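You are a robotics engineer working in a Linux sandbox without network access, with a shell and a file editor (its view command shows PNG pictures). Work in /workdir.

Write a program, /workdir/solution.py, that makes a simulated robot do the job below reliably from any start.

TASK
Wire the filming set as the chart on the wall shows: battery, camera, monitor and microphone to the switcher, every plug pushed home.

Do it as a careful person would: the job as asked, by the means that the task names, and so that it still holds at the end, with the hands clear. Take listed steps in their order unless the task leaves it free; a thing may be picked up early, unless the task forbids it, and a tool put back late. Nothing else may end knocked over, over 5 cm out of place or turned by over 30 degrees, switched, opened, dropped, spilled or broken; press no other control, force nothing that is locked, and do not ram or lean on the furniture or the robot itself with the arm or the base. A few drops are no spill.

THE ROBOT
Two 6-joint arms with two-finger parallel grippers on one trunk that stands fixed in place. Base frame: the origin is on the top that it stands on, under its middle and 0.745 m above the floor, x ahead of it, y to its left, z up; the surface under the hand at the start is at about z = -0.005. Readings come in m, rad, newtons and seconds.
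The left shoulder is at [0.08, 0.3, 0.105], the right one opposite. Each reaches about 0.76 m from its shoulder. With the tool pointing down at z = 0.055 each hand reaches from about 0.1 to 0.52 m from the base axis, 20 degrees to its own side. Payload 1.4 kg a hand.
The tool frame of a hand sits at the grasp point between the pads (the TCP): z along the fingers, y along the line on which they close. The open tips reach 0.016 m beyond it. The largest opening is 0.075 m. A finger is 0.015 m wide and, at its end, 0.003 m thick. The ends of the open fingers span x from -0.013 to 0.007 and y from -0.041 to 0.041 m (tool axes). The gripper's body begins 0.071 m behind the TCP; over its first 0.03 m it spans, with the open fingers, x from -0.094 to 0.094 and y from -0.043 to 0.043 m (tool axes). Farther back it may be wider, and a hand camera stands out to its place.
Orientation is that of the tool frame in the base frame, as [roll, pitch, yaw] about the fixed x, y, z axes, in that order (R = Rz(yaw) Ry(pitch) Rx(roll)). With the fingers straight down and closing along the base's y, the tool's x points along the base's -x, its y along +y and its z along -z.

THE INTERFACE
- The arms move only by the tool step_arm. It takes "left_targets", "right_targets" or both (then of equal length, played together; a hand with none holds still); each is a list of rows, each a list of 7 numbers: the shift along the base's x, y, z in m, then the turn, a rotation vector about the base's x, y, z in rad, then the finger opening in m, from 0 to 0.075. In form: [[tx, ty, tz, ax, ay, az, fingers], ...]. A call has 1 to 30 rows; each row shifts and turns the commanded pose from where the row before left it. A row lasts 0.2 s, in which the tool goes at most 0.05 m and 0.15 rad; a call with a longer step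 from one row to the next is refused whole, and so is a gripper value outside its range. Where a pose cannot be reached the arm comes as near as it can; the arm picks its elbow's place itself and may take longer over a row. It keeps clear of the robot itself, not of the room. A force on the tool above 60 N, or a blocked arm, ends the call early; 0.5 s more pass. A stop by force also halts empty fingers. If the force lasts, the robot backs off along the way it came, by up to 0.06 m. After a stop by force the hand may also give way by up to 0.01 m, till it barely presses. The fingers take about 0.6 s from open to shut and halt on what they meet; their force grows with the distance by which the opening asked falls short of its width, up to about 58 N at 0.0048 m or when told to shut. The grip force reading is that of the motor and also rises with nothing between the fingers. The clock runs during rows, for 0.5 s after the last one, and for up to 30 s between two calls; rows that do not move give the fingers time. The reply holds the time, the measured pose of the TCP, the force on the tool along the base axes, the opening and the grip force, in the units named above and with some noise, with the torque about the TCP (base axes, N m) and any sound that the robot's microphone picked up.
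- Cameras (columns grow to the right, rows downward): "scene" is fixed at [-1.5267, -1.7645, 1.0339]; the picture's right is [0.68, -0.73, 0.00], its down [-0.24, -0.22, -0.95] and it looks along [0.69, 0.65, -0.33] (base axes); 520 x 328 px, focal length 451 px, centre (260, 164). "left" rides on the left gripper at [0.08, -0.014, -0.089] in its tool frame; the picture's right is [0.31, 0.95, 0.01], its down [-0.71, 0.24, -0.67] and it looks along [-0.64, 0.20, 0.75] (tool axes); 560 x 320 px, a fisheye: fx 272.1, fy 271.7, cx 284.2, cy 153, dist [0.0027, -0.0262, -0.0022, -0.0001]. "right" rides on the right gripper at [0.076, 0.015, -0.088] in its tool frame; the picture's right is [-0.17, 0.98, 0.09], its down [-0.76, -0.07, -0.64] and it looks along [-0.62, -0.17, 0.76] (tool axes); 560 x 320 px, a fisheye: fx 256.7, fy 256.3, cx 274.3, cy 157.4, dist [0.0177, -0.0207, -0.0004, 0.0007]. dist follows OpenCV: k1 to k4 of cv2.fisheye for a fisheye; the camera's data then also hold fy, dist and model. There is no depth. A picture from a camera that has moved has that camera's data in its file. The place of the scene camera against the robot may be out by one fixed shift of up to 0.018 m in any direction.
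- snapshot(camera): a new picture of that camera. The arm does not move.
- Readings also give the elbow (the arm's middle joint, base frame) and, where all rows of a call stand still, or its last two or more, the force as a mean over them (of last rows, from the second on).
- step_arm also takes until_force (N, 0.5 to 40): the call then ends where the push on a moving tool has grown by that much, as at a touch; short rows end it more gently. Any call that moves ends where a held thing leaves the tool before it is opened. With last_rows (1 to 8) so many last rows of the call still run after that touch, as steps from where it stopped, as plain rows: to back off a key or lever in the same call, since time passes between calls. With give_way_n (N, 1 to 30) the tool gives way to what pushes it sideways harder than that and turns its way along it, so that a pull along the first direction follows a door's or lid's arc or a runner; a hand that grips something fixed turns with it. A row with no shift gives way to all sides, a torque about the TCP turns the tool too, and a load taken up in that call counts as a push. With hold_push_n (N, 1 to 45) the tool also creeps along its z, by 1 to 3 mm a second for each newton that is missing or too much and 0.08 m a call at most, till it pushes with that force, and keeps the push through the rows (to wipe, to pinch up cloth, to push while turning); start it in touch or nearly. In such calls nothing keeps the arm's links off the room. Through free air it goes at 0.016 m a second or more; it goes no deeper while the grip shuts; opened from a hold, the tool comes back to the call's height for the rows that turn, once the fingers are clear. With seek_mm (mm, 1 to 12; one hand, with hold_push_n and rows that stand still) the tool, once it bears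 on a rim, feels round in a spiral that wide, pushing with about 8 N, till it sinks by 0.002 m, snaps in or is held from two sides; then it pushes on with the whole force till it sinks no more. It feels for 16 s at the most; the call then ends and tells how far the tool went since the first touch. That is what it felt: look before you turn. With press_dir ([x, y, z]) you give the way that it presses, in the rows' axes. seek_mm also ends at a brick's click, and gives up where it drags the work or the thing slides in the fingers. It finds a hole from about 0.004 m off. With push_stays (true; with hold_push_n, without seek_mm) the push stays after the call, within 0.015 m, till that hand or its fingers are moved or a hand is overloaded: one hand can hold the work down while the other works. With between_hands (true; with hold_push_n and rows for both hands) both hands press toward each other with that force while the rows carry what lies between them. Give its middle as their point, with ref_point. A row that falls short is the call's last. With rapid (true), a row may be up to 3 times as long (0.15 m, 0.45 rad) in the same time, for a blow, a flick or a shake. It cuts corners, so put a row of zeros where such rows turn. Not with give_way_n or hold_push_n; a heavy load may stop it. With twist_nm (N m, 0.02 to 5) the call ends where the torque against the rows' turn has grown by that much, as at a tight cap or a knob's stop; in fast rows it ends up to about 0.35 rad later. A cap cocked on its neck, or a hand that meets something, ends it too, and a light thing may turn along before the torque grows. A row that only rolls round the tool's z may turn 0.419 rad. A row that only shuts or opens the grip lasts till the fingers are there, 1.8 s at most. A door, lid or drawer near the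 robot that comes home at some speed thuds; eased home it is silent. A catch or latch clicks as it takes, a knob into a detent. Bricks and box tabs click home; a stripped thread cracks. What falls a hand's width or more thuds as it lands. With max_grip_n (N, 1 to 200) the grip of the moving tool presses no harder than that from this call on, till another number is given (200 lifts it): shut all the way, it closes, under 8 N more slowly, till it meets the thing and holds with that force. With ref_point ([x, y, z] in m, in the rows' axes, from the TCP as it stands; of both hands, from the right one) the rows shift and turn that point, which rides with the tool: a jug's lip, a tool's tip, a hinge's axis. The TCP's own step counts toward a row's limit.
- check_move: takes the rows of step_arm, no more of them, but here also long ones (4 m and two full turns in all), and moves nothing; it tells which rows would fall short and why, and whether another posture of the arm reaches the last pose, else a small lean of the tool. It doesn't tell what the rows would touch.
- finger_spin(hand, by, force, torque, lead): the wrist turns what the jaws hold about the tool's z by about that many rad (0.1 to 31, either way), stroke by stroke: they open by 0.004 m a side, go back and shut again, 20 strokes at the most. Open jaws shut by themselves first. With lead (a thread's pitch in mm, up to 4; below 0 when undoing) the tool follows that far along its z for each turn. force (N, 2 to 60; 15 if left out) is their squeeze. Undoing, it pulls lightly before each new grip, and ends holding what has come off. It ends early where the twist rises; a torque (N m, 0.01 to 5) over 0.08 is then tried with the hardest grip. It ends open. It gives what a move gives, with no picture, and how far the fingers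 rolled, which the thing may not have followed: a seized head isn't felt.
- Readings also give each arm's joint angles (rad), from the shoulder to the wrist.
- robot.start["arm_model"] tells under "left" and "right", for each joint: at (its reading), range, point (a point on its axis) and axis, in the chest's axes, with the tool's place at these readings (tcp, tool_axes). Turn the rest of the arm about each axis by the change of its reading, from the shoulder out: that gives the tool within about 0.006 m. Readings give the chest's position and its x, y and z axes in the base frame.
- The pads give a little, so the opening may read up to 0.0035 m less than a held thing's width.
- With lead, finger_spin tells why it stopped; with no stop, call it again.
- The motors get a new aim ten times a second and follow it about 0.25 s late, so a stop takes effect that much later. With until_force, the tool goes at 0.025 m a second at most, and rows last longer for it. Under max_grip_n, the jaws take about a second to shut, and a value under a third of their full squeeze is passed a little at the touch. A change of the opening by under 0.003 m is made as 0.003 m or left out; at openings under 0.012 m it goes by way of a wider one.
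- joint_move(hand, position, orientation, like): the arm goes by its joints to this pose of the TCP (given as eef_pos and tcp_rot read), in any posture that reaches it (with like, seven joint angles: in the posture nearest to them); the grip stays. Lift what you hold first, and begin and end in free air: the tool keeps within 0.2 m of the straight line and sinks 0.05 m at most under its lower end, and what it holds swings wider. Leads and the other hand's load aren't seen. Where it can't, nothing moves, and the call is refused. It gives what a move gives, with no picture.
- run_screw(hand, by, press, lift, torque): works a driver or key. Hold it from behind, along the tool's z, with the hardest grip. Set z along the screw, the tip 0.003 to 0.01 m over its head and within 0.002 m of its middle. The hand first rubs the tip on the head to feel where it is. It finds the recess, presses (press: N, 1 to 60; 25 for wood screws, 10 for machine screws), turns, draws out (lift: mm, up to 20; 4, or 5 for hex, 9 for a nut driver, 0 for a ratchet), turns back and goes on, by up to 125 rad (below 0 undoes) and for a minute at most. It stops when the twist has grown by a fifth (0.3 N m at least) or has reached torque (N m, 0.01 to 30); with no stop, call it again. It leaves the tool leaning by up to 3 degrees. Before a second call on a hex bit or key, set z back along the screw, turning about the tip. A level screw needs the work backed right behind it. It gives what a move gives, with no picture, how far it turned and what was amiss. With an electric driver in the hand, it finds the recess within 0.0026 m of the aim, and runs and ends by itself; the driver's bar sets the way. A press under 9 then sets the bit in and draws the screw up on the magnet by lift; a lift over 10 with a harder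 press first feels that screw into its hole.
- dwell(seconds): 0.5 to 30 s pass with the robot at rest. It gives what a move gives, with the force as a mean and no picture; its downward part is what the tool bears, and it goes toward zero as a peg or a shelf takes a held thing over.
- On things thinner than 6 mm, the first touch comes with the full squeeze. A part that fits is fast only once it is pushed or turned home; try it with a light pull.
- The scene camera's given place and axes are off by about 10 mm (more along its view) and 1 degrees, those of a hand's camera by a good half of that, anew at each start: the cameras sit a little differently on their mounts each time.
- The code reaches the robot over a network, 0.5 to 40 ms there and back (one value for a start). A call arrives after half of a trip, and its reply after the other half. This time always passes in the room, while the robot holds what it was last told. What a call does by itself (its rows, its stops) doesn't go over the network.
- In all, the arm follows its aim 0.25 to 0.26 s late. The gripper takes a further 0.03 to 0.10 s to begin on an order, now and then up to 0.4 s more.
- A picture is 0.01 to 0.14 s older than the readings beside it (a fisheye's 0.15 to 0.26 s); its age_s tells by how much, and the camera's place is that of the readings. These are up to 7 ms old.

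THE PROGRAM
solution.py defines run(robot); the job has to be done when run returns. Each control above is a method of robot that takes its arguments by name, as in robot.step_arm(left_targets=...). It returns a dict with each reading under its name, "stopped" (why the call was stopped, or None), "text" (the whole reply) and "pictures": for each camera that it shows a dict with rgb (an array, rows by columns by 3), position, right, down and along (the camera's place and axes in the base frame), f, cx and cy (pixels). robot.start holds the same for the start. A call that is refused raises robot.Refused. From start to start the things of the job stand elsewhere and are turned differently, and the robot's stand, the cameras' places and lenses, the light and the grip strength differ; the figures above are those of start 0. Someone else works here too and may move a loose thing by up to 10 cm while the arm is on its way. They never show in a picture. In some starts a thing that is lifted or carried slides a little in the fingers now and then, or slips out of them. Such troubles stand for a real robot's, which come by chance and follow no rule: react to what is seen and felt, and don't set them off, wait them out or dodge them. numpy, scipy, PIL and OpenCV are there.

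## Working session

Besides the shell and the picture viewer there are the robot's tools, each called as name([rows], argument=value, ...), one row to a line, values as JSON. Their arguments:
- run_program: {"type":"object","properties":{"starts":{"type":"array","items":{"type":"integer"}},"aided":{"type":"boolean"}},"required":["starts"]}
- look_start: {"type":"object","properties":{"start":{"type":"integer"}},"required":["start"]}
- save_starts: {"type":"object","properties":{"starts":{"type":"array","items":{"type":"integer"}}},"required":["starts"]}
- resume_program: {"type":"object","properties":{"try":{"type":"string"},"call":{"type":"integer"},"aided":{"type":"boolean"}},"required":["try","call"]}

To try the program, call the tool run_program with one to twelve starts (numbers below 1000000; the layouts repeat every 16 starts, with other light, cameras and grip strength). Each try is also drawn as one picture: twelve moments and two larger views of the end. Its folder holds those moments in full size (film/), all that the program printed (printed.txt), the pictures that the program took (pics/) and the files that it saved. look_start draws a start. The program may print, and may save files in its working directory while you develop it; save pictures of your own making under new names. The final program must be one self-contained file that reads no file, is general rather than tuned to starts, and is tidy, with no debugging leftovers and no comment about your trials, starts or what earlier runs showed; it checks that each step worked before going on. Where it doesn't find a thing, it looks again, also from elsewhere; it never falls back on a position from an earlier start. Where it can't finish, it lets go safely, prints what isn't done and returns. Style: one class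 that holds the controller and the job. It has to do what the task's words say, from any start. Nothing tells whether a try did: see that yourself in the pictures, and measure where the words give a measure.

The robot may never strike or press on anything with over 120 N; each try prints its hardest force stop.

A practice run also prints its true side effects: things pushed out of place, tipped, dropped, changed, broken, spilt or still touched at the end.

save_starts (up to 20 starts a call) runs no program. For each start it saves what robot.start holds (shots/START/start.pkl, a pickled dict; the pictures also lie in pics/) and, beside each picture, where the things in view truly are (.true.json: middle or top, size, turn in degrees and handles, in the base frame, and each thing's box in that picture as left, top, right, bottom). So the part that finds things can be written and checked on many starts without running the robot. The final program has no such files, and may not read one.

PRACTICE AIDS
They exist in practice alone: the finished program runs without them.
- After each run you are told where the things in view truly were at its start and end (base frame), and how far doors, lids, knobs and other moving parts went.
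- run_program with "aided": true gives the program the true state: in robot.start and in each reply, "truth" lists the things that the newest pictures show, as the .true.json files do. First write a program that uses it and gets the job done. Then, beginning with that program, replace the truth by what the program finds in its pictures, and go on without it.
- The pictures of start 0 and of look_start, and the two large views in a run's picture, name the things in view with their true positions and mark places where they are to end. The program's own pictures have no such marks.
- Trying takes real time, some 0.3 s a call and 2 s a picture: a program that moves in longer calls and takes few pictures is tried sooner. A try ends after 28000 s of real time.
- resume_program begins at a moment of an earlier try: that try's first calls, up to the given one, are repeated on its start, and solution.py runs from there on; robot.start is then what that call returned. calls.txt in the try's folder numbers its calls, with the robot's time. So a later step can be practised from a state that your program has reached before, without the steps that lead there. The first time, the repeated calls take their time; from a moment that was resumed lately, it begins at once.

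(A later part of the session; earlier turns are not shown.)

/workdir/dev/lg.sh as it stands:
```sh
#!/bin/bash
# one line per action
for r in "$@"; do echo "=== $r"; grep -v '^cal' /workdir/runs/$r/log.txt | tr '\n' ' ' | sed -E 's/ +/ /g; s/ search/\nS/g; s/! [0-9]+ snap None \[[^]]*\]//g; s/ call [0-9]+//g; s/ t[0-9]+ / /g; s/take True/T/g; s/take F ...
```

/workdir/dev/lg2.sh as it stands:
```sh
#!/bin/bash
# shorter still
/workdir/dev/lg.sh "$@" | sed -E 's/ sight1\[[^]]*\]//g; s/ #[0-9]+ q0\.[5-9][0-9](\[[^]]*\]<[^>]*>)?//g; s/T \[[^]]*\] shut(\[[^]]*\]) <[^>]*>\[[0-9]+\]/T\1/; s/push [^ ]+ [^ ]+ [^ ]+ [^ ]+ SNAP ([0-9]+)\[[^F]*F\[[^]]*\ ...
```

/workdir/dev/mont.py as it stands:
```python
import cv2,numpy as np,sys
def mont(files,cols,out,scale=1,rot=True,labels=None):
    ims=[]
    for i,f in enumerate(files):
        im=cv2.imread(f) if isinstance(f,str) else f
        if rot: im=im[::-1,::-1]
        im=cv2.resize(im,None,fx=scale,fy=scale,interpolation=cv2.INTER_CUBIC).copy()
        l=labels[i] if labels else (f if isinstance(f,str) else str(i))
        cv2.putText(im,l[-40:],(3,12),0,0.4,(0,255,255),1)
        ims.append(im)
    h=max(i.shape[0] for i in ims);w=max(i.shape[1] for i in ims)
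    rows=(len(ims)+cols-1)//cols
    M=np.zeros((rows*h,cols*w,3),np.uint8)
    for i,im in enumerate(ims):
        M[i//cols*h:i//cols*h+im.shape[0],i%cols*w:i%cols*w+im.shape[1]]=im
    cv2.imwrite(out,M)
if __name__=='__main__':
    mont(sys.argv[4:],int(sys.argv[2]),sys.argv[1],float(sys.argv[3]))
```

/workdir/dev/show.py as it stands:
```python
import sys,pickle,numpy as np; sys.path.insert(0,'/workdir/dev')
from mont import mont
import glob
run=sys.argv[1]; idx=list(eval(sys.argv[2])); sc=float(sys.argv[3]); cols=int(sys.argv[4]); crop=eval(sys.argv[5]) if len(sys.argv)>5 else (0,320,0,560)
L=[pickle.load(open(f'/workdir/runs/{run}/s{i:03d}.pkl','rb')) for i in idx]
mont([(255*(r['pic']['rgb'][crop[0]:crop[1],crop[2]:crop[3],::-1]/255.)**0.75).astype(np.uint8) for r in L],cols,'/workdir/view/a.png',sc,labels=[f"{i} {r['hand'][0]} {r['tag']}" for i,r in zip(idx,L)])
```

```bash
cd /workdir && cat dev/wrap.py | cut -c1-330
```

```text
import pickle, builtins, time, traceback, copy
np.set_printoptions(precision=1, suppress=True, linewidth=220)
def log(*a):
    with open('log.txt', 'a') as f: builtins.print(*a, file=f)
d = np.radians
def mm(v): return '[' + ' '.join('%.1f' % (x * 1e3) for x in np.ravel(v)) + ']'
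def cm(v): return '[' + ' '.join('%.0f' % (x * 1e3) for x in np.ravel(v)) + ']'
def dg(v): return '<' + ' '.join('%.0f' % ((np.degrees(x) + 180) % 360 - 180) for x in np.ravel(v)) + '>'
class Proxy:
    def __init__(s, r):
        s.r = r; s.start = {k: v for k, v in r.start.items() if k != 'truth'}; s.Refused = r.Refused; s.truth = []; s.calls = 0; s.moves = []; s.last = {}
        st = dict(s.start); st['pictures'] = {h: {k: v for k, v in p.items() if k != 'rgb'} for h, p in st['pictures'].items()}; pickle.dump(st, open('start.pkl', 'wb'))
    def snapshot(s, **k):
        o = s.r.snapshot(**k); s.calls += 1; s.truth = o.get('truth') or []; s.pic = dict(o['pictures'][k['camera']]); s.pic['rgb'] = np.array(s.pic['rgb'])
        for t in s.truth:
            if t['name'] in GEAR:
                p = np.r_[np.array(t['centre'])[:2] * 1e3, (t['yaw'] + 270) % 360 - 180]; q = s.last.setdefault(t['name'], p)
                if np.abs(p - q).max() > 8: log('      ~', t['name'], cm(q / 1e3), cm(p / 1e3)); s.last[t['name']] = p
        return o
    def step_arm(s, **k):
        o = s.r.step_arm(**k); s.calls += 1; s.truth = o.get('truth') or s.truth
        s.moves.append((k, {a: v for a, v in o.items() if a not in ('pictures', 'truth', 'text')}))
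        if o.get('heard') or (o['stopped'] and 'until_force' not in k): log('    !', s.calls, o.get('heard'), str(o['stopped'])[:90], [f.name for f in traceback.extract_stack() if f.name not in ('drive', 'follow', 'step_arm')][-4:])
        return o
class Dev(Wirer):
    n = 0; target = None
    def look(self, h):
        v = super().look(h); v.n = self.n; tag = traceback.extract_stack()[-2].name
        pickle.dump(dict(tag=tag, hand=h, pic=self.robot.pic, truth=self.robot.truth, call=self.robot.calls, o={k: x for k, x in self.reading.items() if k not in ('pictures', 'truth')},
                         state={k: getattr(self, k) for k in ('error', 'gear', 'table', 'scale', 'seated', 'held', 'grip', 'target', 'batten', 'stuck')}), open(f's{self.n:03d}.pkl', 'wb')); self.n += 1
        return v
    def tgear(self, name):
        for t in self.robot.truth:
            if t['name'] == name:
                a = d(t['yaw'] + 90); k = max(t['size']) / {'switcher': .254, 'battery': .148, 'camera': .146, 'monitor': .194, 'microphone': .21}[name]
                return np.r_[(np.array(t['centre']) - ahead(a) * t['size'][1] / 2)[:2], t['foot_top_z'][0] + 0.0407 * k, a], k
    def tplug(self, col, near):
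        T = [t for t in self.robot.truth if t['name'] == col + ' plug']
        if T:
            t = min(T, key=lambda t: length(np.array(t['centre'])[:2] - near[:2])); return np.array(t['centre']), d(t['yaw'] + 90), d(t['tilt'] - 90), t['size'][2]
    def rel(self, h):
        g, p = self.tgear(self.target[0]), self.tplug(self.held.colour, self.pose(h)[0])
        if not (g and p): return ''
        u = next(s[0] for s in GEAR[self.target[0]].sockets if s[2] == self.target[1]); S = g[0][:3] + ahead(g[0][3] - np.pi / 2) * u * g[1] / 1e3
        return mm((p[0] + heading(p[1], p[2])[:, 0] * p[3] / 2 - S) @ heading(g[0][3])) + dg([p[1] - g[0][3], p[2]])
    def travel(self, h, toe, frame, *a, **k):
        p = self.pose(h)[0]; r = super().travel(h, toe, frame, *a, **k)
        if not r: log('    NO TRAVEL #%d' % self.n, h, cm(p), cm(toe), dg(self.posture(h, np.asarray(toe, float), frame)), 'at', cm(self.pose(h)[0]), traceback.extract_stack()[-2].name)
        return r
    def settle(self, h, toe, frame, *a):
        r = super().settle(h, toe, frame, *a)
        if not r: log('    NO SETTLE #%d' % self.n, h, cm(toe), cm(self.pose(h)[0] - toe), traceback.extract_stack()[-2].name)
        return r
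    def calibrate(self, V):
        r = super().calibrate(V); log('cal k %.3f table %.1f' % (self.scale, self.table * 1e3), ' '.join(n[:3] + cm(g[:2]) + dg(g[3]) for n, g in self.gear.items()))
    def search(self, *a, **k):
        P = super().search(*a, **k); log(' search #%d' % self.n, ' '.join('%s%s%s%.2f' % (p.colour[0], cm(p.place[:2]), dg(p.place[2]) + 'R' * int(p.rolled), p.score) for p in sum(P[0].values(), []))); return P
    def straighten(self, s):
        b = self.batten; self.td = ''; self.tr = []; self.p0 = np.zeros(3), np.eye(3); g = self.gear[s.name]; super().straighten(s); log('DO STAND', s.name, *[cm(((p - b)[:3] @ heading(b[3]))[:2]) + dg(p[3] - b[3]) for p in (g, self.gear[s.name])], self.td)
    def shove(self, n):
        self.tr = []; self.p0 = np.zeros(3), np.eye(3); a = self.run_out(self.gear[n]); super().shove(n); log('DO SHOVE', n, cm([a, self.run_out(self.gear[n])]))
    def press_home(self, s):
        self.target = s; self.td = self.gs = ''; r = super().press_home(s); self.target = None; log('  PRESS_HOME #%d' % self.n, s, r, self.td); return r
    def carry_out(self, c, V):
        log('DO call %d #%d t%.0f' % (self.robot.calls, self.n, self.reading['t']), c.hand, c.plug.colour, cm(c.spot[:2]), dg(c.spot[2]), 'way', dg(c.way), 'cord%.0f' % (c.spot[3] * 100) * c.on_cord + '?' * (not c.plug.seen), c.socket if not c.goals else c.kind + ' ' + cm(c.goals[0][0][:2]) + dg(np.arctan2(*c.goals[0][2][1::-1])
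        super().carry_out(c, V); log('  ==> STUCK' if c.socket in self.stuck else '  ==> SEATED' if c.socket in self.seated else '  ==> -')
    def touch_down(self, h, toe, frame):
        r = super().touch_down(h, toe, frame); self.td = mm(self.pose(h)[0] - toe); return r
    def fingers(self, h, o):
        r = super().fingers(h, o)
        if o == 0: self.td += ' shut' + mm(r)
        return r
    def take(self, g):
        self.td = ''; r = super().take(g); log('  take', bool(r), self.td, r and dg(r.way) + cm(r.opening) + ' CL%.2f' % r.clutter * int(r.clutter > .25) + ' BACK%.0f' % (r.overlap * 1e3) * bool(r.overlap)); return r
    def gauge(self, V):
        q = super().gauge(V); self.gs += ' #%d q%.2f' % (V[-1].n, q) + (mm(self.held.seat[:3]) + dg(self.held.seat[3:5])) * (len(V) > 1); return q
    def sight(self, v, s, depth):
        g = self.gear[s[0]].copy(); r = super().sight(v, s, depth); self.gs += ' sight%d' % r + mm((self.gear[s[0]] - g)[:3] @ heading(g[3]))
        if depth > .01: log('    after', self.gs, mm((self.tip(v.hand) - self.socket(*s)) @ heading(g[3])), 'true', self.rel(v.hand)); self.gs = ''
        return r
    def plug_in(self, h, s, roll):
        self.target = s; self.gs = ' ROLL' * bool(roll); r = super().plug_in(h, s, roll); self.target = None
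        if self.gs: log('  ', self.gs)
        return r
    def push(self, h, so, toe, frame, **a):
        way = ahead(self.gear[so[0]][3]); self.tr = []; self.p0 = toe, np.array([way, np.cross(UP, way), UP]); s = mm(self.p0[1] @ (self.pose(h)[0] - toe)) + ' true' + (self.rel(h) if self.target else '')
        r = super().push(h, so, toe, frame, **a); log('  ', self.gs, 'push', s.split('true')[1], 'SNAP' * r, self.tr[-2] if len(self.tr) > 1 else ''); self.gs = ''
        with open('push.txt', 'a') as f: builtins.print(self.target, self.robot.calls, s, *self.tr, sep='\n  ', file=f)
        return r
    def press(self, h, toe, frame, F):
        r = super().press(h, toe, frame, F); self.tr.append('%.0f' % length(np.atleast_2d(F)[0, :2]) + mm(self.p0[1] @ (self.pose(h)[0] - self.p0[0])) + (self.rel(h) if self.target else '') + 'F' + cm(self.p0[1] @ self.reading[h + '_wrist_force'] / 1e3)); return r
def run(robot):
    w = Dev(Proxy(robot)); t = time.time()
    try: w.run()
    except Exception: log(traceback.format_exc()); print('EXCEPTION')
    pickle.dump(w.robot.moves, open('moves.pkl', 'wb')); log('END seated', len(w.seated), 'calls', w.robot.calls, 'pics', w.n, 't %.0f real %.0f' % (w.reading['t'], time.time() - t))
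```

```bash
cd /workdir && dev/lg2.sh 033_start29 | cut -c1-250
```

```text
=== 033_start29

S #25 DO STAND battery [-130 409]<-31> [-149 335]<0> shut[11.9] ~ battery [522 318 -40] [505 281 -8]
S #30 DO STAND microphone [-135 -346]<-59> [-153 -369]<-0> shut[34.7] ~ microphone [377 -451 -68] [389 -422 -10]
S #32 left blue [346 290] <58> <0 43> camera c5.5 T[19.9] SNAP18 SEATED
S #36 b[336 -188]<-79>0.95 left blue [336 -188] <-79> <0 37> IN 2 c1.1 T[19.9] SNAP18 SEATED
S #43 left white [352 202] <74> <0 43> battery c6.8 F -
S #48 left white [353 206] <82> <0 43> battery c7.1 F -
S #53 left white [351 203] <79> <0 3> lay [290 360]<67> c9.7 F -
S #64 right yellow [252 -393] <-70> <0 32> microphone c10.3 T[12.9] ! 272 stopped in row 8 right hand: the arm was blocked [push, push, press, press] ! 274 snap stopped in row 14 right hand: the arm was blocked measure [push, push, press, press] SNAP
S #68 y[212 -27]<75>1.00 left yellow [203 -66] <79> <-180 3> cord4 lay [320 -67]<42> c5.9 T[2.4] -
S #71 y[337 -45]<60>0.86 left yellow [314 -78] <48> <-180 3> cord4 lay [222 -93]<123> c4.9 T[2.8] -
S #73 y[227 -46]<84>1.01 right yellow [218 -105] <80> <0 3> cord6 lay [233 -110]<123> c5.0 T[2.4] CL0.32 -
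S #86 y[216 -33]<99>1.01 right yellow [216 -33] <99> <0 37> MIC c0.7 T[12.9] SNAP24 SEATED
S #93 left white [350 170] <82> <-180 3> cord4 lay [275 323]<67> c10.5 T[3.2] - ~ camera [502 159 -9] [400 213 -37]
S #96 right red [234 155] <100> <0 37> OUT c14.4 T[19.9] ! 456 stopped in row 9 right hand: the arm was blocked [push, push, press, press] ! 457 stopped in row 11 right hand: the arm was blocked measure [push, push, press, press] push [-7.9 1.3 0.6]<
S #103 r[248 -288]<-95>0.99 left red [246 -116] <-63> <0 32> cord18 haul [172 -37]<135> c8.2 T[2.1] -
S #108 r[278 -195]<-50>1.04 right red [252 -165] <-50> <0 3> cord4 lay [217 -322]<-72> c9.2 F [0.7 0.9 3.4] shut[0.0] -
S #110 r[278 -195]<-33>1.04 right red [246 -171] <-41> <0 3> cord4 lay [217 -322]<-72> c8.5 T[3.2] BACK54 -
S #121 r[230 -365]<-87>1.00 right red [230 -365] <-87> <0 37> monitor c0.7 T[19.9] CL0.29 SNAP20 SEATED
S #125 w[310 -226]<-71>1.01 w[310 223]<90>0.88 right white [310 -226] <-71> <0 37> 12 V c11.6 T[12.9] SNAP16 SEATED
S #129 w[265 69]<83>1.00 left white [265 69] <83> <-180 3> lay [320 100]<27> c4.2 T[12.9] -
S #131 w[314 90]<48>1.01 left white [314 90] <48> <0 43> battery c0.8 T[12.9] NO TRAVEL #132 left [303 78 56] [378 300 70] <3 -18 138 17 -8 8> at [364 256 75] line_up NO TRAVEL #132 left [364 256 75] [304 83 21] <-57 24 102 71 40 -114> at [313 128 19
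S #133 w[305 99]<17>1.01 left white [305 99] <17> <0 43> battery c0.7 ~ battery [505 281 -8] [518 319 -46] T[12.9] NO TRAVEL #134 left [294 97 55] [378 300 70] <3 -18 138 17 -8 8> at [362 269 69] line_up NO TRAVEL #134 left [362 269 69] [298 99 21] <
S #144 w[307 120]<14>1.03 right white [307 120] <14> <0 32> lay [320 100]<27> c4.3 T[12.9] -
S #146 w[327 112]<-2>0.95 left white [327 112] <-2> <0 43> battery c0.7 T[12.9] NO TRAVEL #147 left [308 114 52] [378 300 70] <3 -18 138 17 -8 8> at [365 268 71] line_up NO TRAVEL #147 left [365 268 71] [313 112 21] <-49 -7 140 14 30 -38> at [328 144
S #148 w[300 139]<14>0.98 left white [300 139] <14> <0 32> lay [320 100]<27> c3.2 T[12.9] -
S #150 w[301 124]<11>1.00 right white [301 124] <11> <0 32> lay [320 100]<27> c2.9 T[12.6] -
S #161 w[320 113]<-7>1.00 left white [320 113] <-7> <0 43> battery c0.7 T[12.6] NO TRAVEL #162 left [307 115 54] [378 300 70] <3 -18 138 17 -8 8> at [365 268 70] line_up NO TRAVEL #162 left [365 268 70] [312 113 21] <-48 -9 142 12 27 -34> at [325 147
S #163 w[299 135]<11>1.02 right white [299 135] <11> <0 32> haul [198 172]<158> c9.6 T[12.6] -
S #165 w[209 188]<33>0.94 left white [189 158] <93> <-180 3> cord4 lay [274 323]<67> c5.9 T[2.8] -
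S #167 w[321 220]<-34>0.95 left white [321 220] <-34> <0 3> haul [222 187]<-158> c8.7 T[12.6] BACK8 -
S #179 w[236 190]<-2>1.05 left white [236 190] <-2> <0 3> lay [290 360]<67> c4.6 T[12.9] -
S #181 w[286 234]<19>0.90 left white [286 234] <19> <0 43> battery c1.1 T[12.9] NO TRAVEL #182 left [286 230 56] [378 300 70] <3 -18 138 17 -8 8> at [364 269 67] line_up NO TRAVEL #182 left [364 269 67] [289 232 21] <-35 -25 151 26 34 -47> at [302 26
S #183 w[301 237]<-1>1.00 right white [260 205] <71> <0 32> cord6 haul [157 197]<-180> c10.6 T[2.1] -
S #185 w[235 188]<-8>0.97 left white [193 176] <60> <-180 3> cord5 lay [295 297]<60> c6.2 T[2.4] -
S #197 w[428 226]<60>0.30 left white [297 77] <8> <0 32> cord21? haul [331 34]<-45> c7.3 T[2.4] -
S #201 w[277 174]<-25>1.05 right white [233 177] <43> <0 32> cord5 lay [275 78]<27> c6.3 T[2.8] -
S #206 w[286 133]<-11>0.96 left white [286 133] <-11> <0 43> battery c1.2 F -
S #208 w[287 131]<-11>0.95 left white [287 131] <-11> <0 43> battery c1.0 F -
S #219 w[286 131]<-4>0.98 right white [286 131] <-4> <0 32> haul [185 94]<-158> c10.2 F - END seated 7 calls 1049 pics 220 t 1965 real 3109 
```

```bash
cd /workdir && python dev/show.py 033_start29 "[30,31,37,43,48,93,94,95,96]" 0.9 3; dev/lg2.sh 033_start45 | cut -c1-220
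```

```text
=== 033_start45

S #25 DO STAND battery [-134 407]<-30> [-153 325]<-0> shut[11.5] ~ battery [522 318 -40] [506 272 -9]
S #30 DO STAND microphone [-134 -349]<-59> [-132 -375]<-1> shut[37.4] ~ microphone [377 -451 -68] [362 -435 -1]
S #33 left blue [350 278] <55> <0 43> camera c5.4 T[20.2] SNAP16 SEATED
S #37 b[329 -193]<-87>0.94 left blue [329 -193] <-87> <0 37> IN 2 c1.0 T[20.2] SNAP16 SEATED
S #50 right yellow [252 -391] <-73> <0 37> microphone c11.5 T[12.2] SNAP24 SEATED
S #54 y[194 -89]<72>0.90 left yellow [194 -89] <72> <-180 32> lay [260 -60]<84> c18.0 ~ microphone [362 -435 -1] [410 -434 -7] F [0.0 2.5 3.8] shut[3.2] -
S #56 y[202 -71]<74>1.00 right yellow [202 -71] <74> <0 37> MIC c13.4 T[12.6] CL1.00 SNAP20 SEATED
S #63 left white [344 168] <95> <-180 3> cord4 lay [275 323]<68> c11.4 F -
S #74 left white [247 -230] <-105> <0 37> 12 V c13.5 T[12.2] SNAP20 SEATED
S #80 w[336 244]<93>0.95 left white [336 244] <93> <0 3> lay [320 300]<58> c4.0 T[12.6] -
S #82 w[329 305]<83>0.97 left white [329 305] <83> <0 43> battery c0.5 T[12.2] sight0[0.0 0.0 0.0] SNAP20 SEATED
S #86 r[282 98]<117>0.95 r[290 124]<136>R0.87 right red [282 98] <117> <0 37> OUT c13.5 ~ battery [506 272 -9] [529 268 -10] F -
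S #97 r[282 98]<118>0.96 r[310 66]<144>R0.70 left red [282 98] <118> <-180 3> lay [170 120]<137> c14.8 F [0.8 2.1 22.3] -
S #108 r[281 91]<111>0.96 r[289 118]<124>R0.79 right red [281 91] <111> <0 37> monitor c12.8 F -
S #119 r[282 98]<119>0.96 r[374 -18]<-119>0.69 right red [343 66] <-43> <-180 3> cord10 lay [244 -301]<-98> c11.5 F -
S #130 r[280 94]<111>0.96 r[311 65]<139>R0.75 right red [280 94] <111> <0 37> OUT c12.7 F -
S #141 r[283 91]<112>0.97 r[289 119]<-52>R0.82 right red [289 119] <-52> <-180 3> lay [230 -400]<-96> c13.9 F [-0.8 0.4 20.7] -
S #153 r[279 93]<110>0.96 r[286 121]<128>R0.81 right red [279 93] <110> <0 37> monitor c12.9 F -
S #164 r[280 94]<110>0.95 r[286 122]<129>R0.79 right red [280 94] <110> <0 37> monitor c12.9 F -
S #175 r[282 90]<110>0.96 r[309 64]<145>R0.79 right red [282 90] <110> <0 32> lay [170 120]<136> c14.8 F -
S #186 r[282 90]<112>0.96 r[285 123]<133>R0.77 left red [282 90] <112> <-180 3> haul [189 131]<158> c18.4 F [-6.4 0.1 15.4] -
S #189 r[271 97]<121>0.99 r[289 118]<123>R0.94 left red [307 83] <111> <-180 3> cord4 lay [227 150]<132> c17.3 F -
S #200 r[271 97]<124>0.99 r[286 117]<115>R0.94 right red [271 97] <124> <-180 3> lay [260 -360]<-78> c15.3 F -
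S #202 r[271 101]<129>0.97 r[293 126]<122>R0.87 right red [271 101] <129> <-180 3> lay [230 -400]<-101> c12.7 F -
S #204 r[271 100]<127>0.98 r[291 124]<124>R0.87 right red [271 100] <127> <0 3> haul [183 132]<158> c19.1 F -
S #206 r[271 100]<130>0.97 r[294 127]<121>R0.87 right red [271 100] <130> <0 37> monitor c13.2 F -
S #217 r[273 92]<124>0.99 r[290 120]<121>R0.94 right red [310 85] <121> <-180 3> cord4 lay [203 117]<145> c17.6 F -
S #222 r[272 98]<123>0.99 r[290 120]<121>R0.94 left red [290 120] <121> <-180 3> lay [200 180]<134> c16.1 F -
S #224 r[272 97]<132>0.98 r[288 119]<120>R0.94 right red [272 97] <132> <-180 3> lay [230 -400]<-102> c14.0 F -
S #226 r[271 100]<129>0.97 r[293 125]<127>R0.87 right red [297 71] <121> <-180 3> cord4 lay [238 -361]<-101> c14.3 F -
S #237 r[272 92]<123>0.99 r[289 120]<119>R0.94 left red [272 92] <123> <-180 3> haul [178 133]<158> c18.9 F - END seated 6 calls 797 pics 240 t 1670 real 2213 
```

View /workdir/view/a.png

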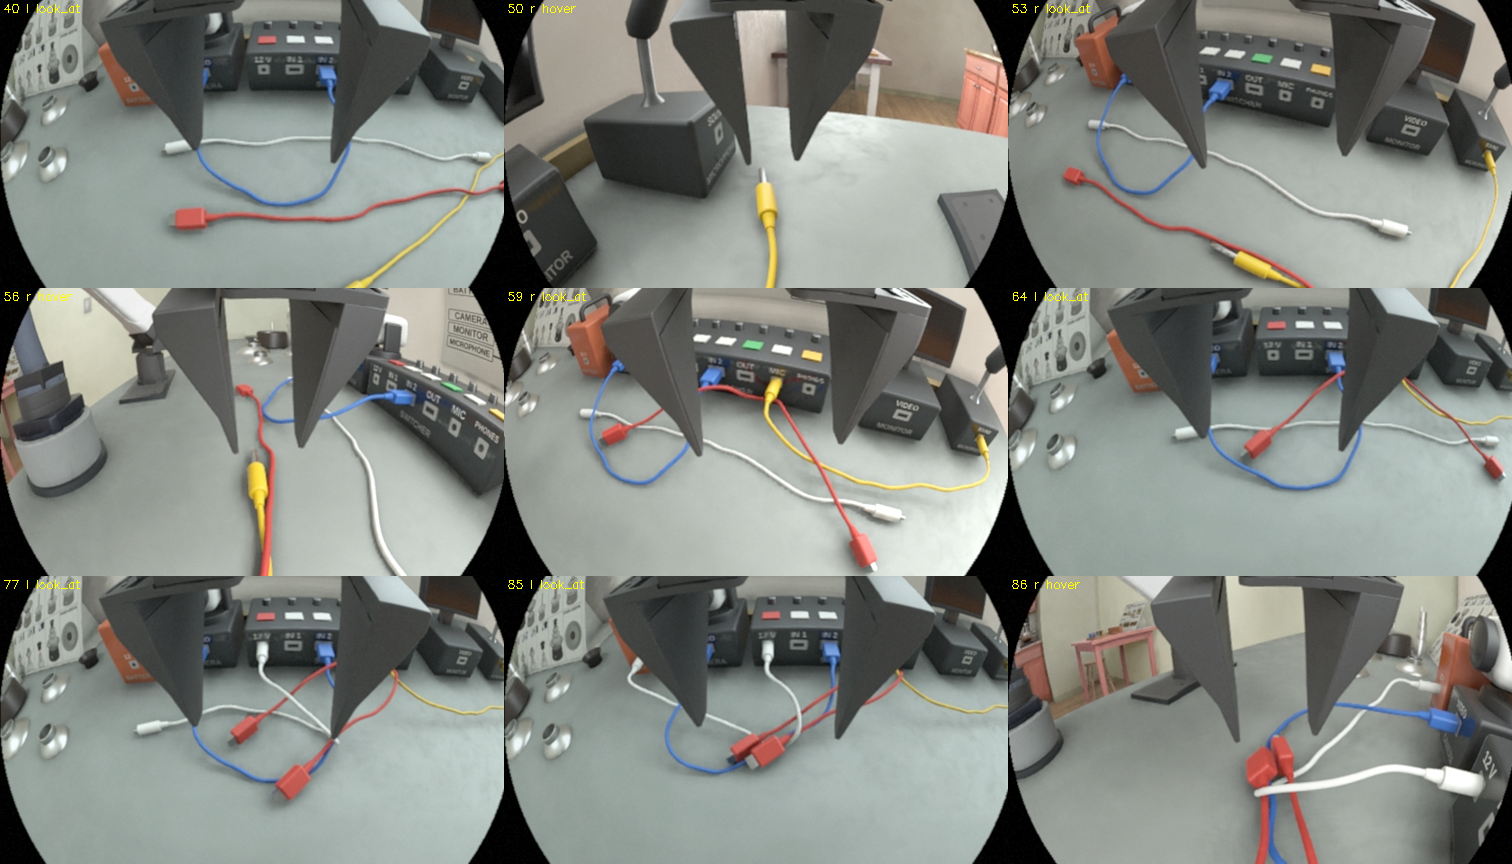

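```bash
cd /workdir && python dev/show.py 033_start45 "[40,50,53,56,59,64,77,85,86]" 0.9 3; dev/lg2.sh 033_start41 | cut -c1-200 | head -24
```

```text
=== 033_start41

S #25 DO STAND battery [-147 348]<38> [-150 336]<-0> shut[11.9] ~ battery [512 287 25] [509 234 -14]
S #32 DO STAND microphone [-169 -294]<-54> [-148 -358]<-0> shut[35.7] NO TRAVEL #32 right [296 -445 235] [169 -296 145] <27 -34 118 100 -28 98> at [296 -445 235] look_at ~ microphone [299 -421 -67] [3
S #36 left blue [357 119] <53> <-180 3> cord8 lay [283 249]<63> c9.2 T[3.2] -
S #43 left blue [311 327] <78> <0 43> camera c7.9 T[19.9] SNAP16 SEATED
S #47 b[275 -142]<-74>0.97 left blue [275 -142] <-74> <0 37> IN 2 c0.6 T[19.9] SNAP12 SEATED
S #56 left white [297 210] <74> <0 43> battery c7.7 F -
S #63 left white [297 210] <79> <0 3> lay [320 300]<48> c10.0 T[12.6] -
S #70 left white [327 310] <63> <0 43> battery c7.7 T[12.6] SNAP18 SEATED
S #74 w[252 -70]<-95>0.97 left white [252 -70] <-95> <0 37> 12 V c0.9 ~ battery [509 234 -14] [535 229 -15] T[12.3] SNAP20 SEATED
S #83 left red [188 -86] <-136> <0 32> lay [290 40]<2> c16.2 T[19.9] -
S #90 left red [271 358] <53> <0 37> OUT c14.9 T[19.9] SNAP20 SEATED
S #94 r[278 -8]<-34>R0.94 right red [203 56] <-58> <-180 32> cord10 haul [112 92]<158> c5.9 T[2.4] -
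S #96 r[261 29]<-17>0.89 right red [261 29] <-17> <-180 3> lay [290 -80]<-32> c6.8 T[23.8] CL0.46 -
S #99 r[263 -17]<-156>0.94 right red [329 -44] <136> <0 3> cord8 haul [150 -127]<-158> c7.8 T[1.8] BACK46 - ~ switcher [449 -90 -15] [350 -86 -8]
S #112 r[143 -96]<-38>0.94 left red [107 -80] <-10> <0 3> cord4 haul [249 -79]<0> c4.8 T[3.2] ! 504 pop [carry_out, lay_down, let_go, shift] - NO TRAVEL #118 left [283 109 148] [376 466 145] <34 20 74
S #153 r[231 -128]<-95>0.96 right red [231 -88] <-79> <-180 3> cord4 lay [241 -285]<-62> c7.5 NO SETTLE #156 right [222 -70 9] [-5 2 -2] take F -
S #157 r[232 -130]<-96>0.92 left red [232 -130] <-96> <0 32> lay [290 -80]<-30> c9.3 T[19.9] BACK24 ! 618 pop stopped in row 3 left hand: the force on the tool changed by as much as was asked; the c [
S #171 r[208 -54]<-45>0.89 right red [208 -54] <-45> <0 37> monitor c2.1 F [4.0 -2.1 10.2] -
S #182 r[210 -71]<-55>1.02 left red [210 -71] <-55> <0 32> lay [200 -100]<-1> c5.2 T[20.3] BACK2 -
S #184 r[217 -98]<-9>0.93 right red [217 -98] <-9> <0 37> monitor c0.9 T[19.9] ! 737 stopped in row 6 right hand: the arm was blocked [push, push, press, press] ! 738 stopped in row 10 right hand: the
S #191 r[245 -57]<83>0.97
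S #201 left yellow [142 -205] <-91> <0 32> cord18 haul [198 -173]<22> c16.8 T[2.4] -
```

View /workdir/view/a.png

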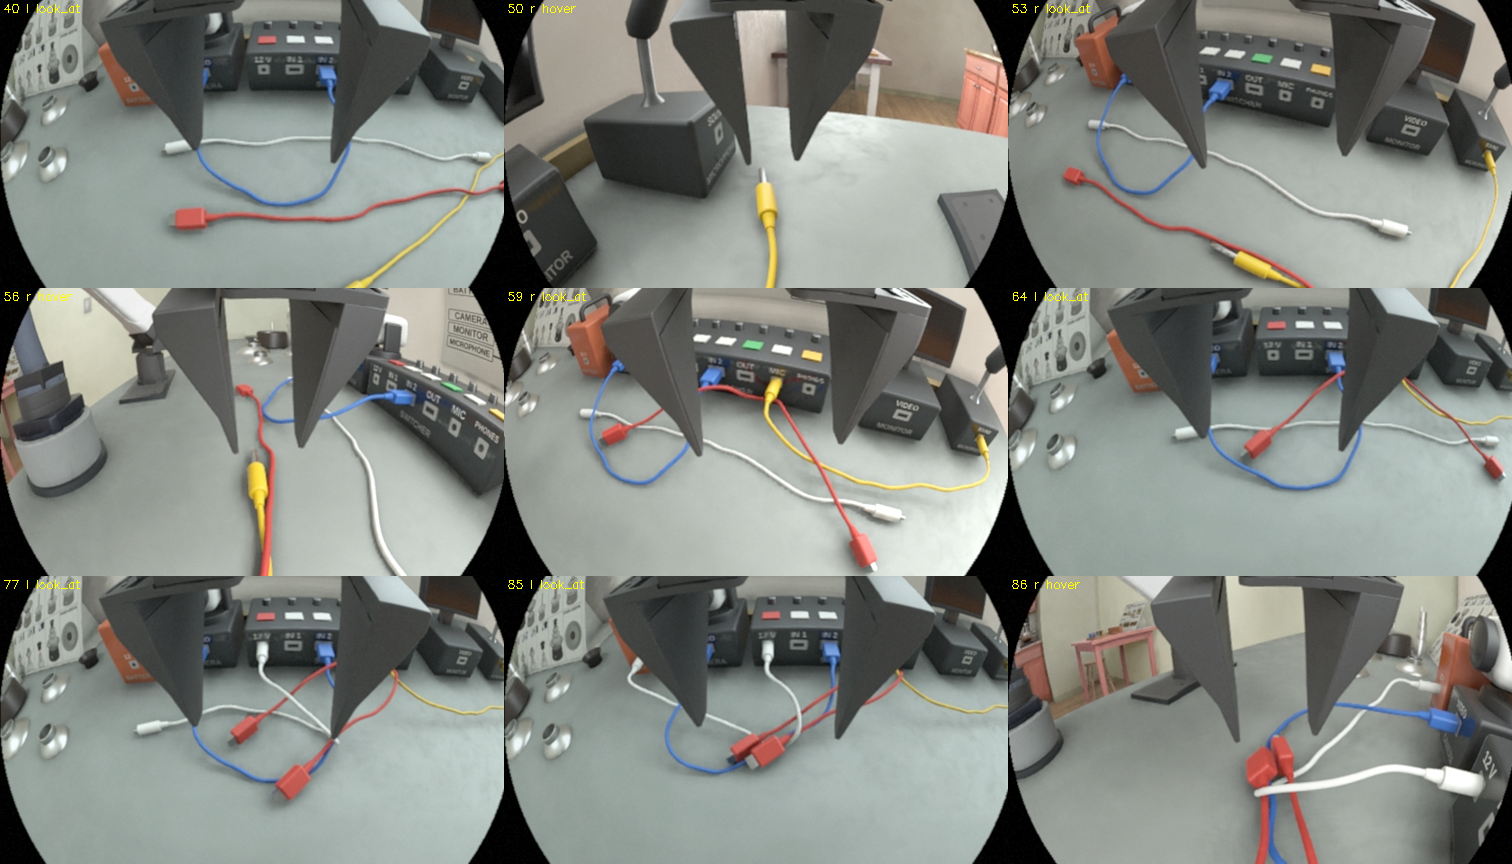

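```bash
cd /workdir && python dev/show.py 033_start41 "[50,51,77,80,84,87,93,94,95]" 0.9 3
```

```text
(no output)
```

View /workdir/view/a.png

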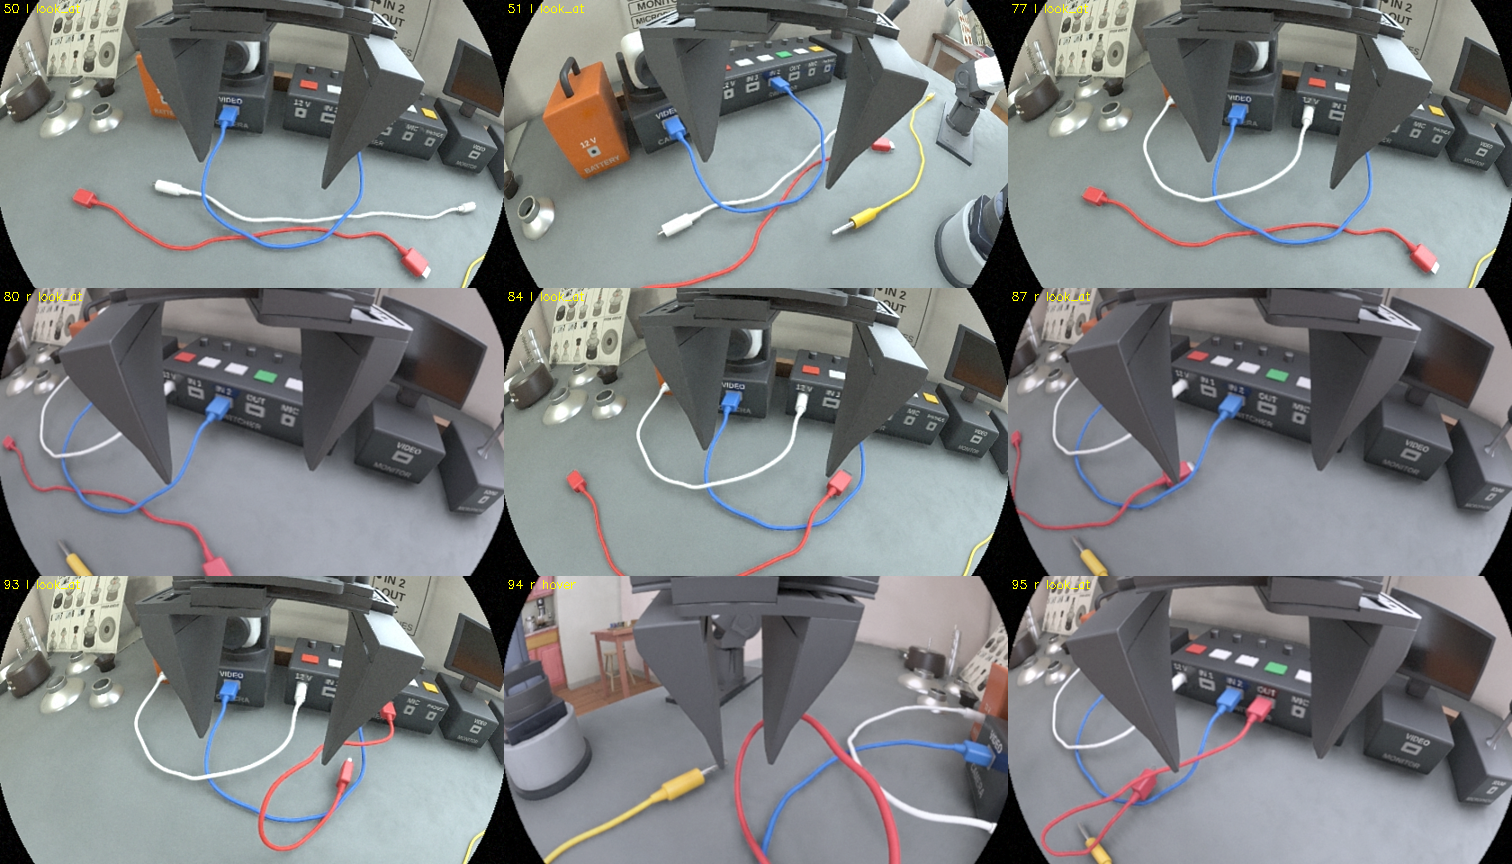

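```bash
cd /workdir && cat src/d_leads.py
```

```text
    # ---------------------------------------------------------------- finding the leads

    def cover(self, view, eye, solids):
        """The pixels that convex solids cover, each given by points on its surface."""
        mask = np.zeros(view.grey.shape, np.uint8)
        for points in solids:
            points = points[(points - eye[0]) @ eye[1][:, 2] > 0.25 * length(points - eye[0])]
            if len(points):
                cv2.fillConvexPoly(mask, cv2.convexHull(self.project(view, eye, points).round().astype(np.int32)), 1)
        return mask > 0

    @staticmethod
    def skin(centres, radii):
        ways = grid(*[[-1, -0.001, 1]] * 3)
        return (centres[:, None] + radii[:, None, None] * ways / length(ways)[:, None]).reshape(-1, 3)

    @staticmethod
    def lattice(box, count, margin=0.0):
        return box[:3] + grid(*[np.linspace(-1, 1, count)] * 3) * (box[3:6] + margin) @ turn(-UP * box[6])

    def finger_cover(self, view, sides=(1, -1), margin=0.0015):
        finger = self.skin(FINGER_BALLS[:, :3] - TOE + [0, view.opening / 2, 0], FINGER_BALLS[:, 3] + margin)
        return self.cover(view, self.eye_on_hand(view.hand), [finger * [1, side, 1] for side in sides])

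    def paint(self, view):
        """Work out where a view shows the table, and how much each pixel there looks like each lead."""
        if view.paints:
            return view.paints
        eye, solids = self.eye(view), []
        rays = self.rays(view, eye, np.stack(np.meshgrid(*map(np.arange, view.grey.shape[::-1])), -1))
        view.ranges = np.float32((eye[0][2] - self.table - 0.006) / np.maximum(-rays[..., 2], 1e-3))
        view.ground = np.float32(eye[0] + rays * view.ranges[..., None])
        for boxes, lowest in ((self.obstacles(), 0.012), (self.blocks({'battery'} & set(self.gear)), 0)):
            solids += [np.maximum(self.lattice(np.array(box), 5, 0.003), [-1, -1, self.table + lowest]) for box in boxes]
        centres, radii = view.other_arm
        solids += [self.skin(centres[part], radii[part]) for part in np.split(np.arange(len(radii)), [11, 22, 35])]
        bare = ((view.ranges < 0.55) & (rays[..., 2] < -0.3) & (cv2.erode(view.rgb.max(2), np.ones((5, 5))) > 12)
                & ~self.cover(view, eye, solids) & ~self.finger_cover(view))
        view.bare = bare.astype(np.float32)
        rgb = view.rgb / (np.median(view.rgb[bare], 0) if bare.any() else 128)
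        view.tones = {colour: rgb @ np.float32(lead.tint) for colour, lead in LEADS.items()}
        for colour, tone in view.tones.items():
            view.paints[colour] = np.clip(4 * tone / (rgb.max(2) + 0.15) - 0.8, 0, 1) * bare
        light = usual = rgb.min(2)
        filled = np.where(bare, np.maximum(light, 0.85), cv2.dilate(light * bare, np.ones((9, 9))))
        for size in (91, 61, 41, 27, 19):
            wide = cv2.morphologyEx(filled, cv2.MORPH_OPEN, np.ones((size, size)))
            usual = np.where(size > np.minimum(0.028 * view.focal[0] / view.ranges, 90), wide, usual)
        usual = np.maximum(1.06 * usual, cv2.medianBlur(np.uint8(np.where(bare, 100 * light.clip(0.85, 2.5), 100)), 61) / np.float32(100))
        step = np.maximum(cv2.dilate(light, np.ones((5, 5))) / usual - 1, 0.28)
        coloured = cv2.dilate(sum(view.paints.values()) - view.paints['white'], np.ones((3, 3)))
        view.tones['white'] = 1.5 * np.where(coloured > 0.3, 1.1 * usual, light)
        view.paints['white'] = np.clip(2 * (light / usual - 1) / step - 0.5, 0, 1) * bare
        view.covered = np.maximum(1 - view.bare, sum(view.paints.values()))
        return view.paints

    def other_leads(self, view, colour):
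        """How much each pixel looks like any lead but this one, whose own glints don't count."""
        if colour not in view.others:
            own = self.paint(view)[colour]
            beside = 1 - cv2.morphologyEx(own, cv2.MORPH_CLOSE, np.ones((9, 9)))
            view.others[colour] = cv2.blur((sum(view.paints.values()) - own) * beside, (3, 3))
        return view.others[colour]

    def plug_shape(self, colour):
        """Points on the edges of a plug's body: x towards its tip, y to the left, z up."""
        half = np.array(LEADS[colour].half)
        if LEADS[colour].kind == 'video':
            signs, ways = grid(*[[-1, 1]] * 3), grid(*[[0, 1]] * 3)[1:]
            points = signs[:, None] * (half - 1.8 + 1.8 * ways / length(ways)[:, None])
        else:
            points = half * np.array([np.c_[np.full(24, end), circle(24)] for end in (-1, 1)])
        return points.reshape(-1, 3) * self.scale / 1000

    def outline(self, view, eye, points, count):
        """Pixels along the outlines of sets of points, with their outward normals and the length each stands for."""
        pixels = self.project(view, eye, points)
        corners = np.take_along_axis(pixels, np.argmax(pixels @ circle(24).T, -2)[..., None], -2)[..., None, :]
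        sides = np.roll(corners, -1, -3) - corners
        spans = length(sides) + 1e-9
        return corners + sides * (np.arange(count)[:, None] + 0.5) / count, sides[..., ::-1] * [1, -1] / spans[..., None], spans / count

    def lying(self, view, colour, poses):
        """Middles and edge points of plugs that show over a spot (x, y) with some yaw, rise, roll and gap to the table."""
        points = self.plug_shape(colour) @ np.swapaxes(heading(*poses[:, 2:4].T) @ heading(0, 0, poses[:, 4]), 1, 2)
        eye, heights = self.eye(view)[0], self.table + np.abs(poses[:, 5:]) - points[..., 2:].min(1)
        sights = np.c_[poses[:, :2], np.full(len(poses), self.table + 0.0065)] - eye
        middles = (eye + sights * (heights - eye[2]) / sights[:, 2:])[:, None]
        return middles, middles + points

    def plug_score(self, view, colour, poses):
        """How well the outlines of plugs in these poses fit a view, up to 1."""
        eye, paint, tone = self.eye(view), self.paint(view)[colour], view.tones[colour]
        middles, points = self.lying(view, colour, poses)
        pixels, normals, spans = self.outline(view, eye, points, 4)
        normals *= max(1.2, 0.0008 * view.focal[0] / length(middles[0, 0] - eye[0]))
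        step = self.sample(tone, pixels - normals) - self.sample(tone, pixels + normals)
        inward = self.project(view, eye, middles + 0.003 * UP)[:, None] - pixels
        filled = self.sample(paint, pixels + inward * (0.55 if colour == 'white' else 0.3))
        scores = np.average(np.mean(step / np.hypot(step, 0.15) - 0.5 * (1 - filled), 2), 1, spans[..., 0])
        return scores - np.abs(poses[:, 3:]) @ [0.05, 0.02, 2]

    def ridge(self, view, colour, points, yaws):
        """How clearly a cord shows behind these points, running along these yaws, and how far it would be hidden there."""
        eye, paints = self.eye(view), self.paint(view)
        line = points * [1, 1, 0] + (self.table + 0.004) * UP - np.linspace(0.006, 0.018, 5)[:, None, None] * ahead(yaws)
        flank = np.cross(line - eye[0], ahead(yaws))
        flank *= 0.007 / length(flank)[..., None]
        middle, *flanks = (self.sample(paints[colour], self.project(view, eye, line + side * flank)) for side in (0, 1, -1))
        hidden = self.sample(view.covered, self.project(view, eye, line)) - middle
        return (middle - np.maximum(*flanks)).mean(0), hidden.mean(0)

    def trace(self, views, colour, place):
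        """Follow the cord from a plug for as long as it shows: x, y, the yaw back to the plug, and the way from it."""
        point, yaw = np.r_[place[:2], 0] - 0.02 * ahead(place[2]), place[2]
        cord, bends, blind = [], np.radians(np.arange(-88, 89, 4)), 0
        for behind in np.arange(0.03, 0.415, 0.01):
            seen, hidden = np.max([self.ridge(view, colour, point, yaw + bends) for view in views], 0)
            best = np.argmax(np.convolve(seen, [0.1, 0.25, 0.3, 0.25, 0.1], 'same') - 0.2 * np.abs(bends) - 0.3 * (np.abs(bends) > 0.7))
            blind = 0 if seen[best] > 0.45 else blind + 1
            if seen[best] + hidden[best] < 0.3 or blind > 3:
                break
            yaw += bends[best]
            point = point - 0.01 * ahead(yaw)
            cord += [[*point[:2], yaw, behind]] * (not blind)
        return np.reshape(cord, (-1, 4))

    def find_end(self, views, colour):
        """A stand-in for a plug that doesn't show: the end of its cord, away from its socket. A list of one or none."""
        anchor, ends = self.anchor(colour), []
        for view in views:
            points = np.repeat(view.ground[self.paint(view)[colour] > 0.8][::15][:2500], 12, 0)
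            yaws = np.arange(len(points)) * np.pi / 12
            for seed in np.argsort(-self.ridge(view, colour, points, yaws)[0])[:1] if len(points) else []:
                for yaw in yaws[seed] + [0, np.pi]:
                    for x, y, back, _ in self.trace(views, colour, np.r_[points[seed, :2], yaw])[-1:]:
                        place = np.r_[[x, y] - 0.02 * ahead(back)[:2], back + np.pi, 0]
                        cord = self.trace(views, colour, place)
                        score = 0.01 * min(len(cord), 15) + (length(place[:2] - anchor[0][:2]) if anchor else 0)
                        ends += [Record(colour=colour, place=place, score=score, cord=cord, rolled=False, seen=False)] * (len(cord) > 9)
        return self.distinct(ends)[:1]

    def find_spots(self, view, colour, spot):
        """Where a close view shows the cord at, before and behind a spot that was seen from afar."""
        aside, twist = grid(np.arange(-0.04, 0.0405, 0.0005), np.radians(np.arange(-40, 41, 4))).T
        yaws, spots = spot[2] + twist, []
        for along in np.arange(max(-0.02, 0.04 - spot[3]), 0.025, 0.01):
            points = np.r_[spot[:2], 0] - along * ahead(spot[2]) + np.outer(aside, ahead(spot[2] + np.pi / 2))
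            seen = np.mean([self.ridge(view, colour, points + lead * ahead(yaws), yaws)[0] for lead in (0.006, 0.018)], 0)
            best = np.argmax(cv2.blur(seen.reshape(-1, 21), (5, 9)).ravel() - 5 * np.abs(aside))
            spots += [[*points[best, :2], yaws[best], spot[3] + along]] * int(seen[best] > 0.6)
        return np.reshape(spots, (-1, 4))

    def find_plugs(self, view, colour):
        """The plugs of this colour that lie on the table in a view, the clearest first."""
        paint, plugs = self.paint(view)[colour], []
        depth = cv2.distanceTransform((paint > 0.5).astype(np.uint8), cv2.DIST_L2, 5) * view.ranges / view.focal[0]
        for _ in range(25):
            pixel = np.unravel_index(np.argmax(depth), depth.shape)
            if depth[pixel] < (0.003 if colour == 'white' else 0.004):
                break
            depth[length(view.ground - view.ground[pixel]) < 0.02] = 0
            fits = partial(self.plug_score, view, colour)
            score, pose = climb(fits, np.r_[view.ground[pixel][:2], 0, 0, 0, 0], FLAT_SPREAD, count=120)
            if (0.55 if colour == 'white' else 0.2) < score < 0.9:
                better, other = climb(fits, pose, ASKEW_SPREAD, rounds=16)
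                score, pose = (better - 0.03, other) if better - 0.03 > score else (score, pose)
            middle, yaws = self.lying(view, colour, pose[None])[0][0, 0], pose[2] + [0, np.pi]
            necks = middle - np.multiply.outer(np.outer([1, -1], np.linspace(0.017, 0.025, 5)), heading(*pose[2:4])[:, 0])
            necks = self.sample(paint, self.project(view, self.eye(view), necks)).mean(1)
            cords = [self.trace([view], colour, np.r_[pose[:2], yaw]) for yaw in yaws]
            rear = np.argmax([min(len(cord), 6) for cord in cords] + necks * (1 if colour == 'white' else 10))
            if score > 0.6 and (len(cords[rear]) >= 2 or colour != 'white' and necks[rear] > 0.6):
                score += 0.01 * min(len(cords[rear]), 6) - 0.6 * max(view.ranges[pixel] - 0.3, 0)
                plugs.append(Record(colour=colour, place=np.r_[middle[:2], yaws[rear], 0], score=score, cord=cords[rear],
                                    rolled=LEADS[colour].kind == 'video' and abs(pose[4]) > 0.4, seen=True, pose=pose))
        return self.distinct(plugs)

    @staticmethod
    def distinct(plugs):
        kept = []
        for plug in sorted(plugs, key=lambda plug: -plug.score):
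            if all(length(plug.place[:2] - other.place[:2]) > 0.025 for other in kept):
                kept.append(plug)
        return kept
```

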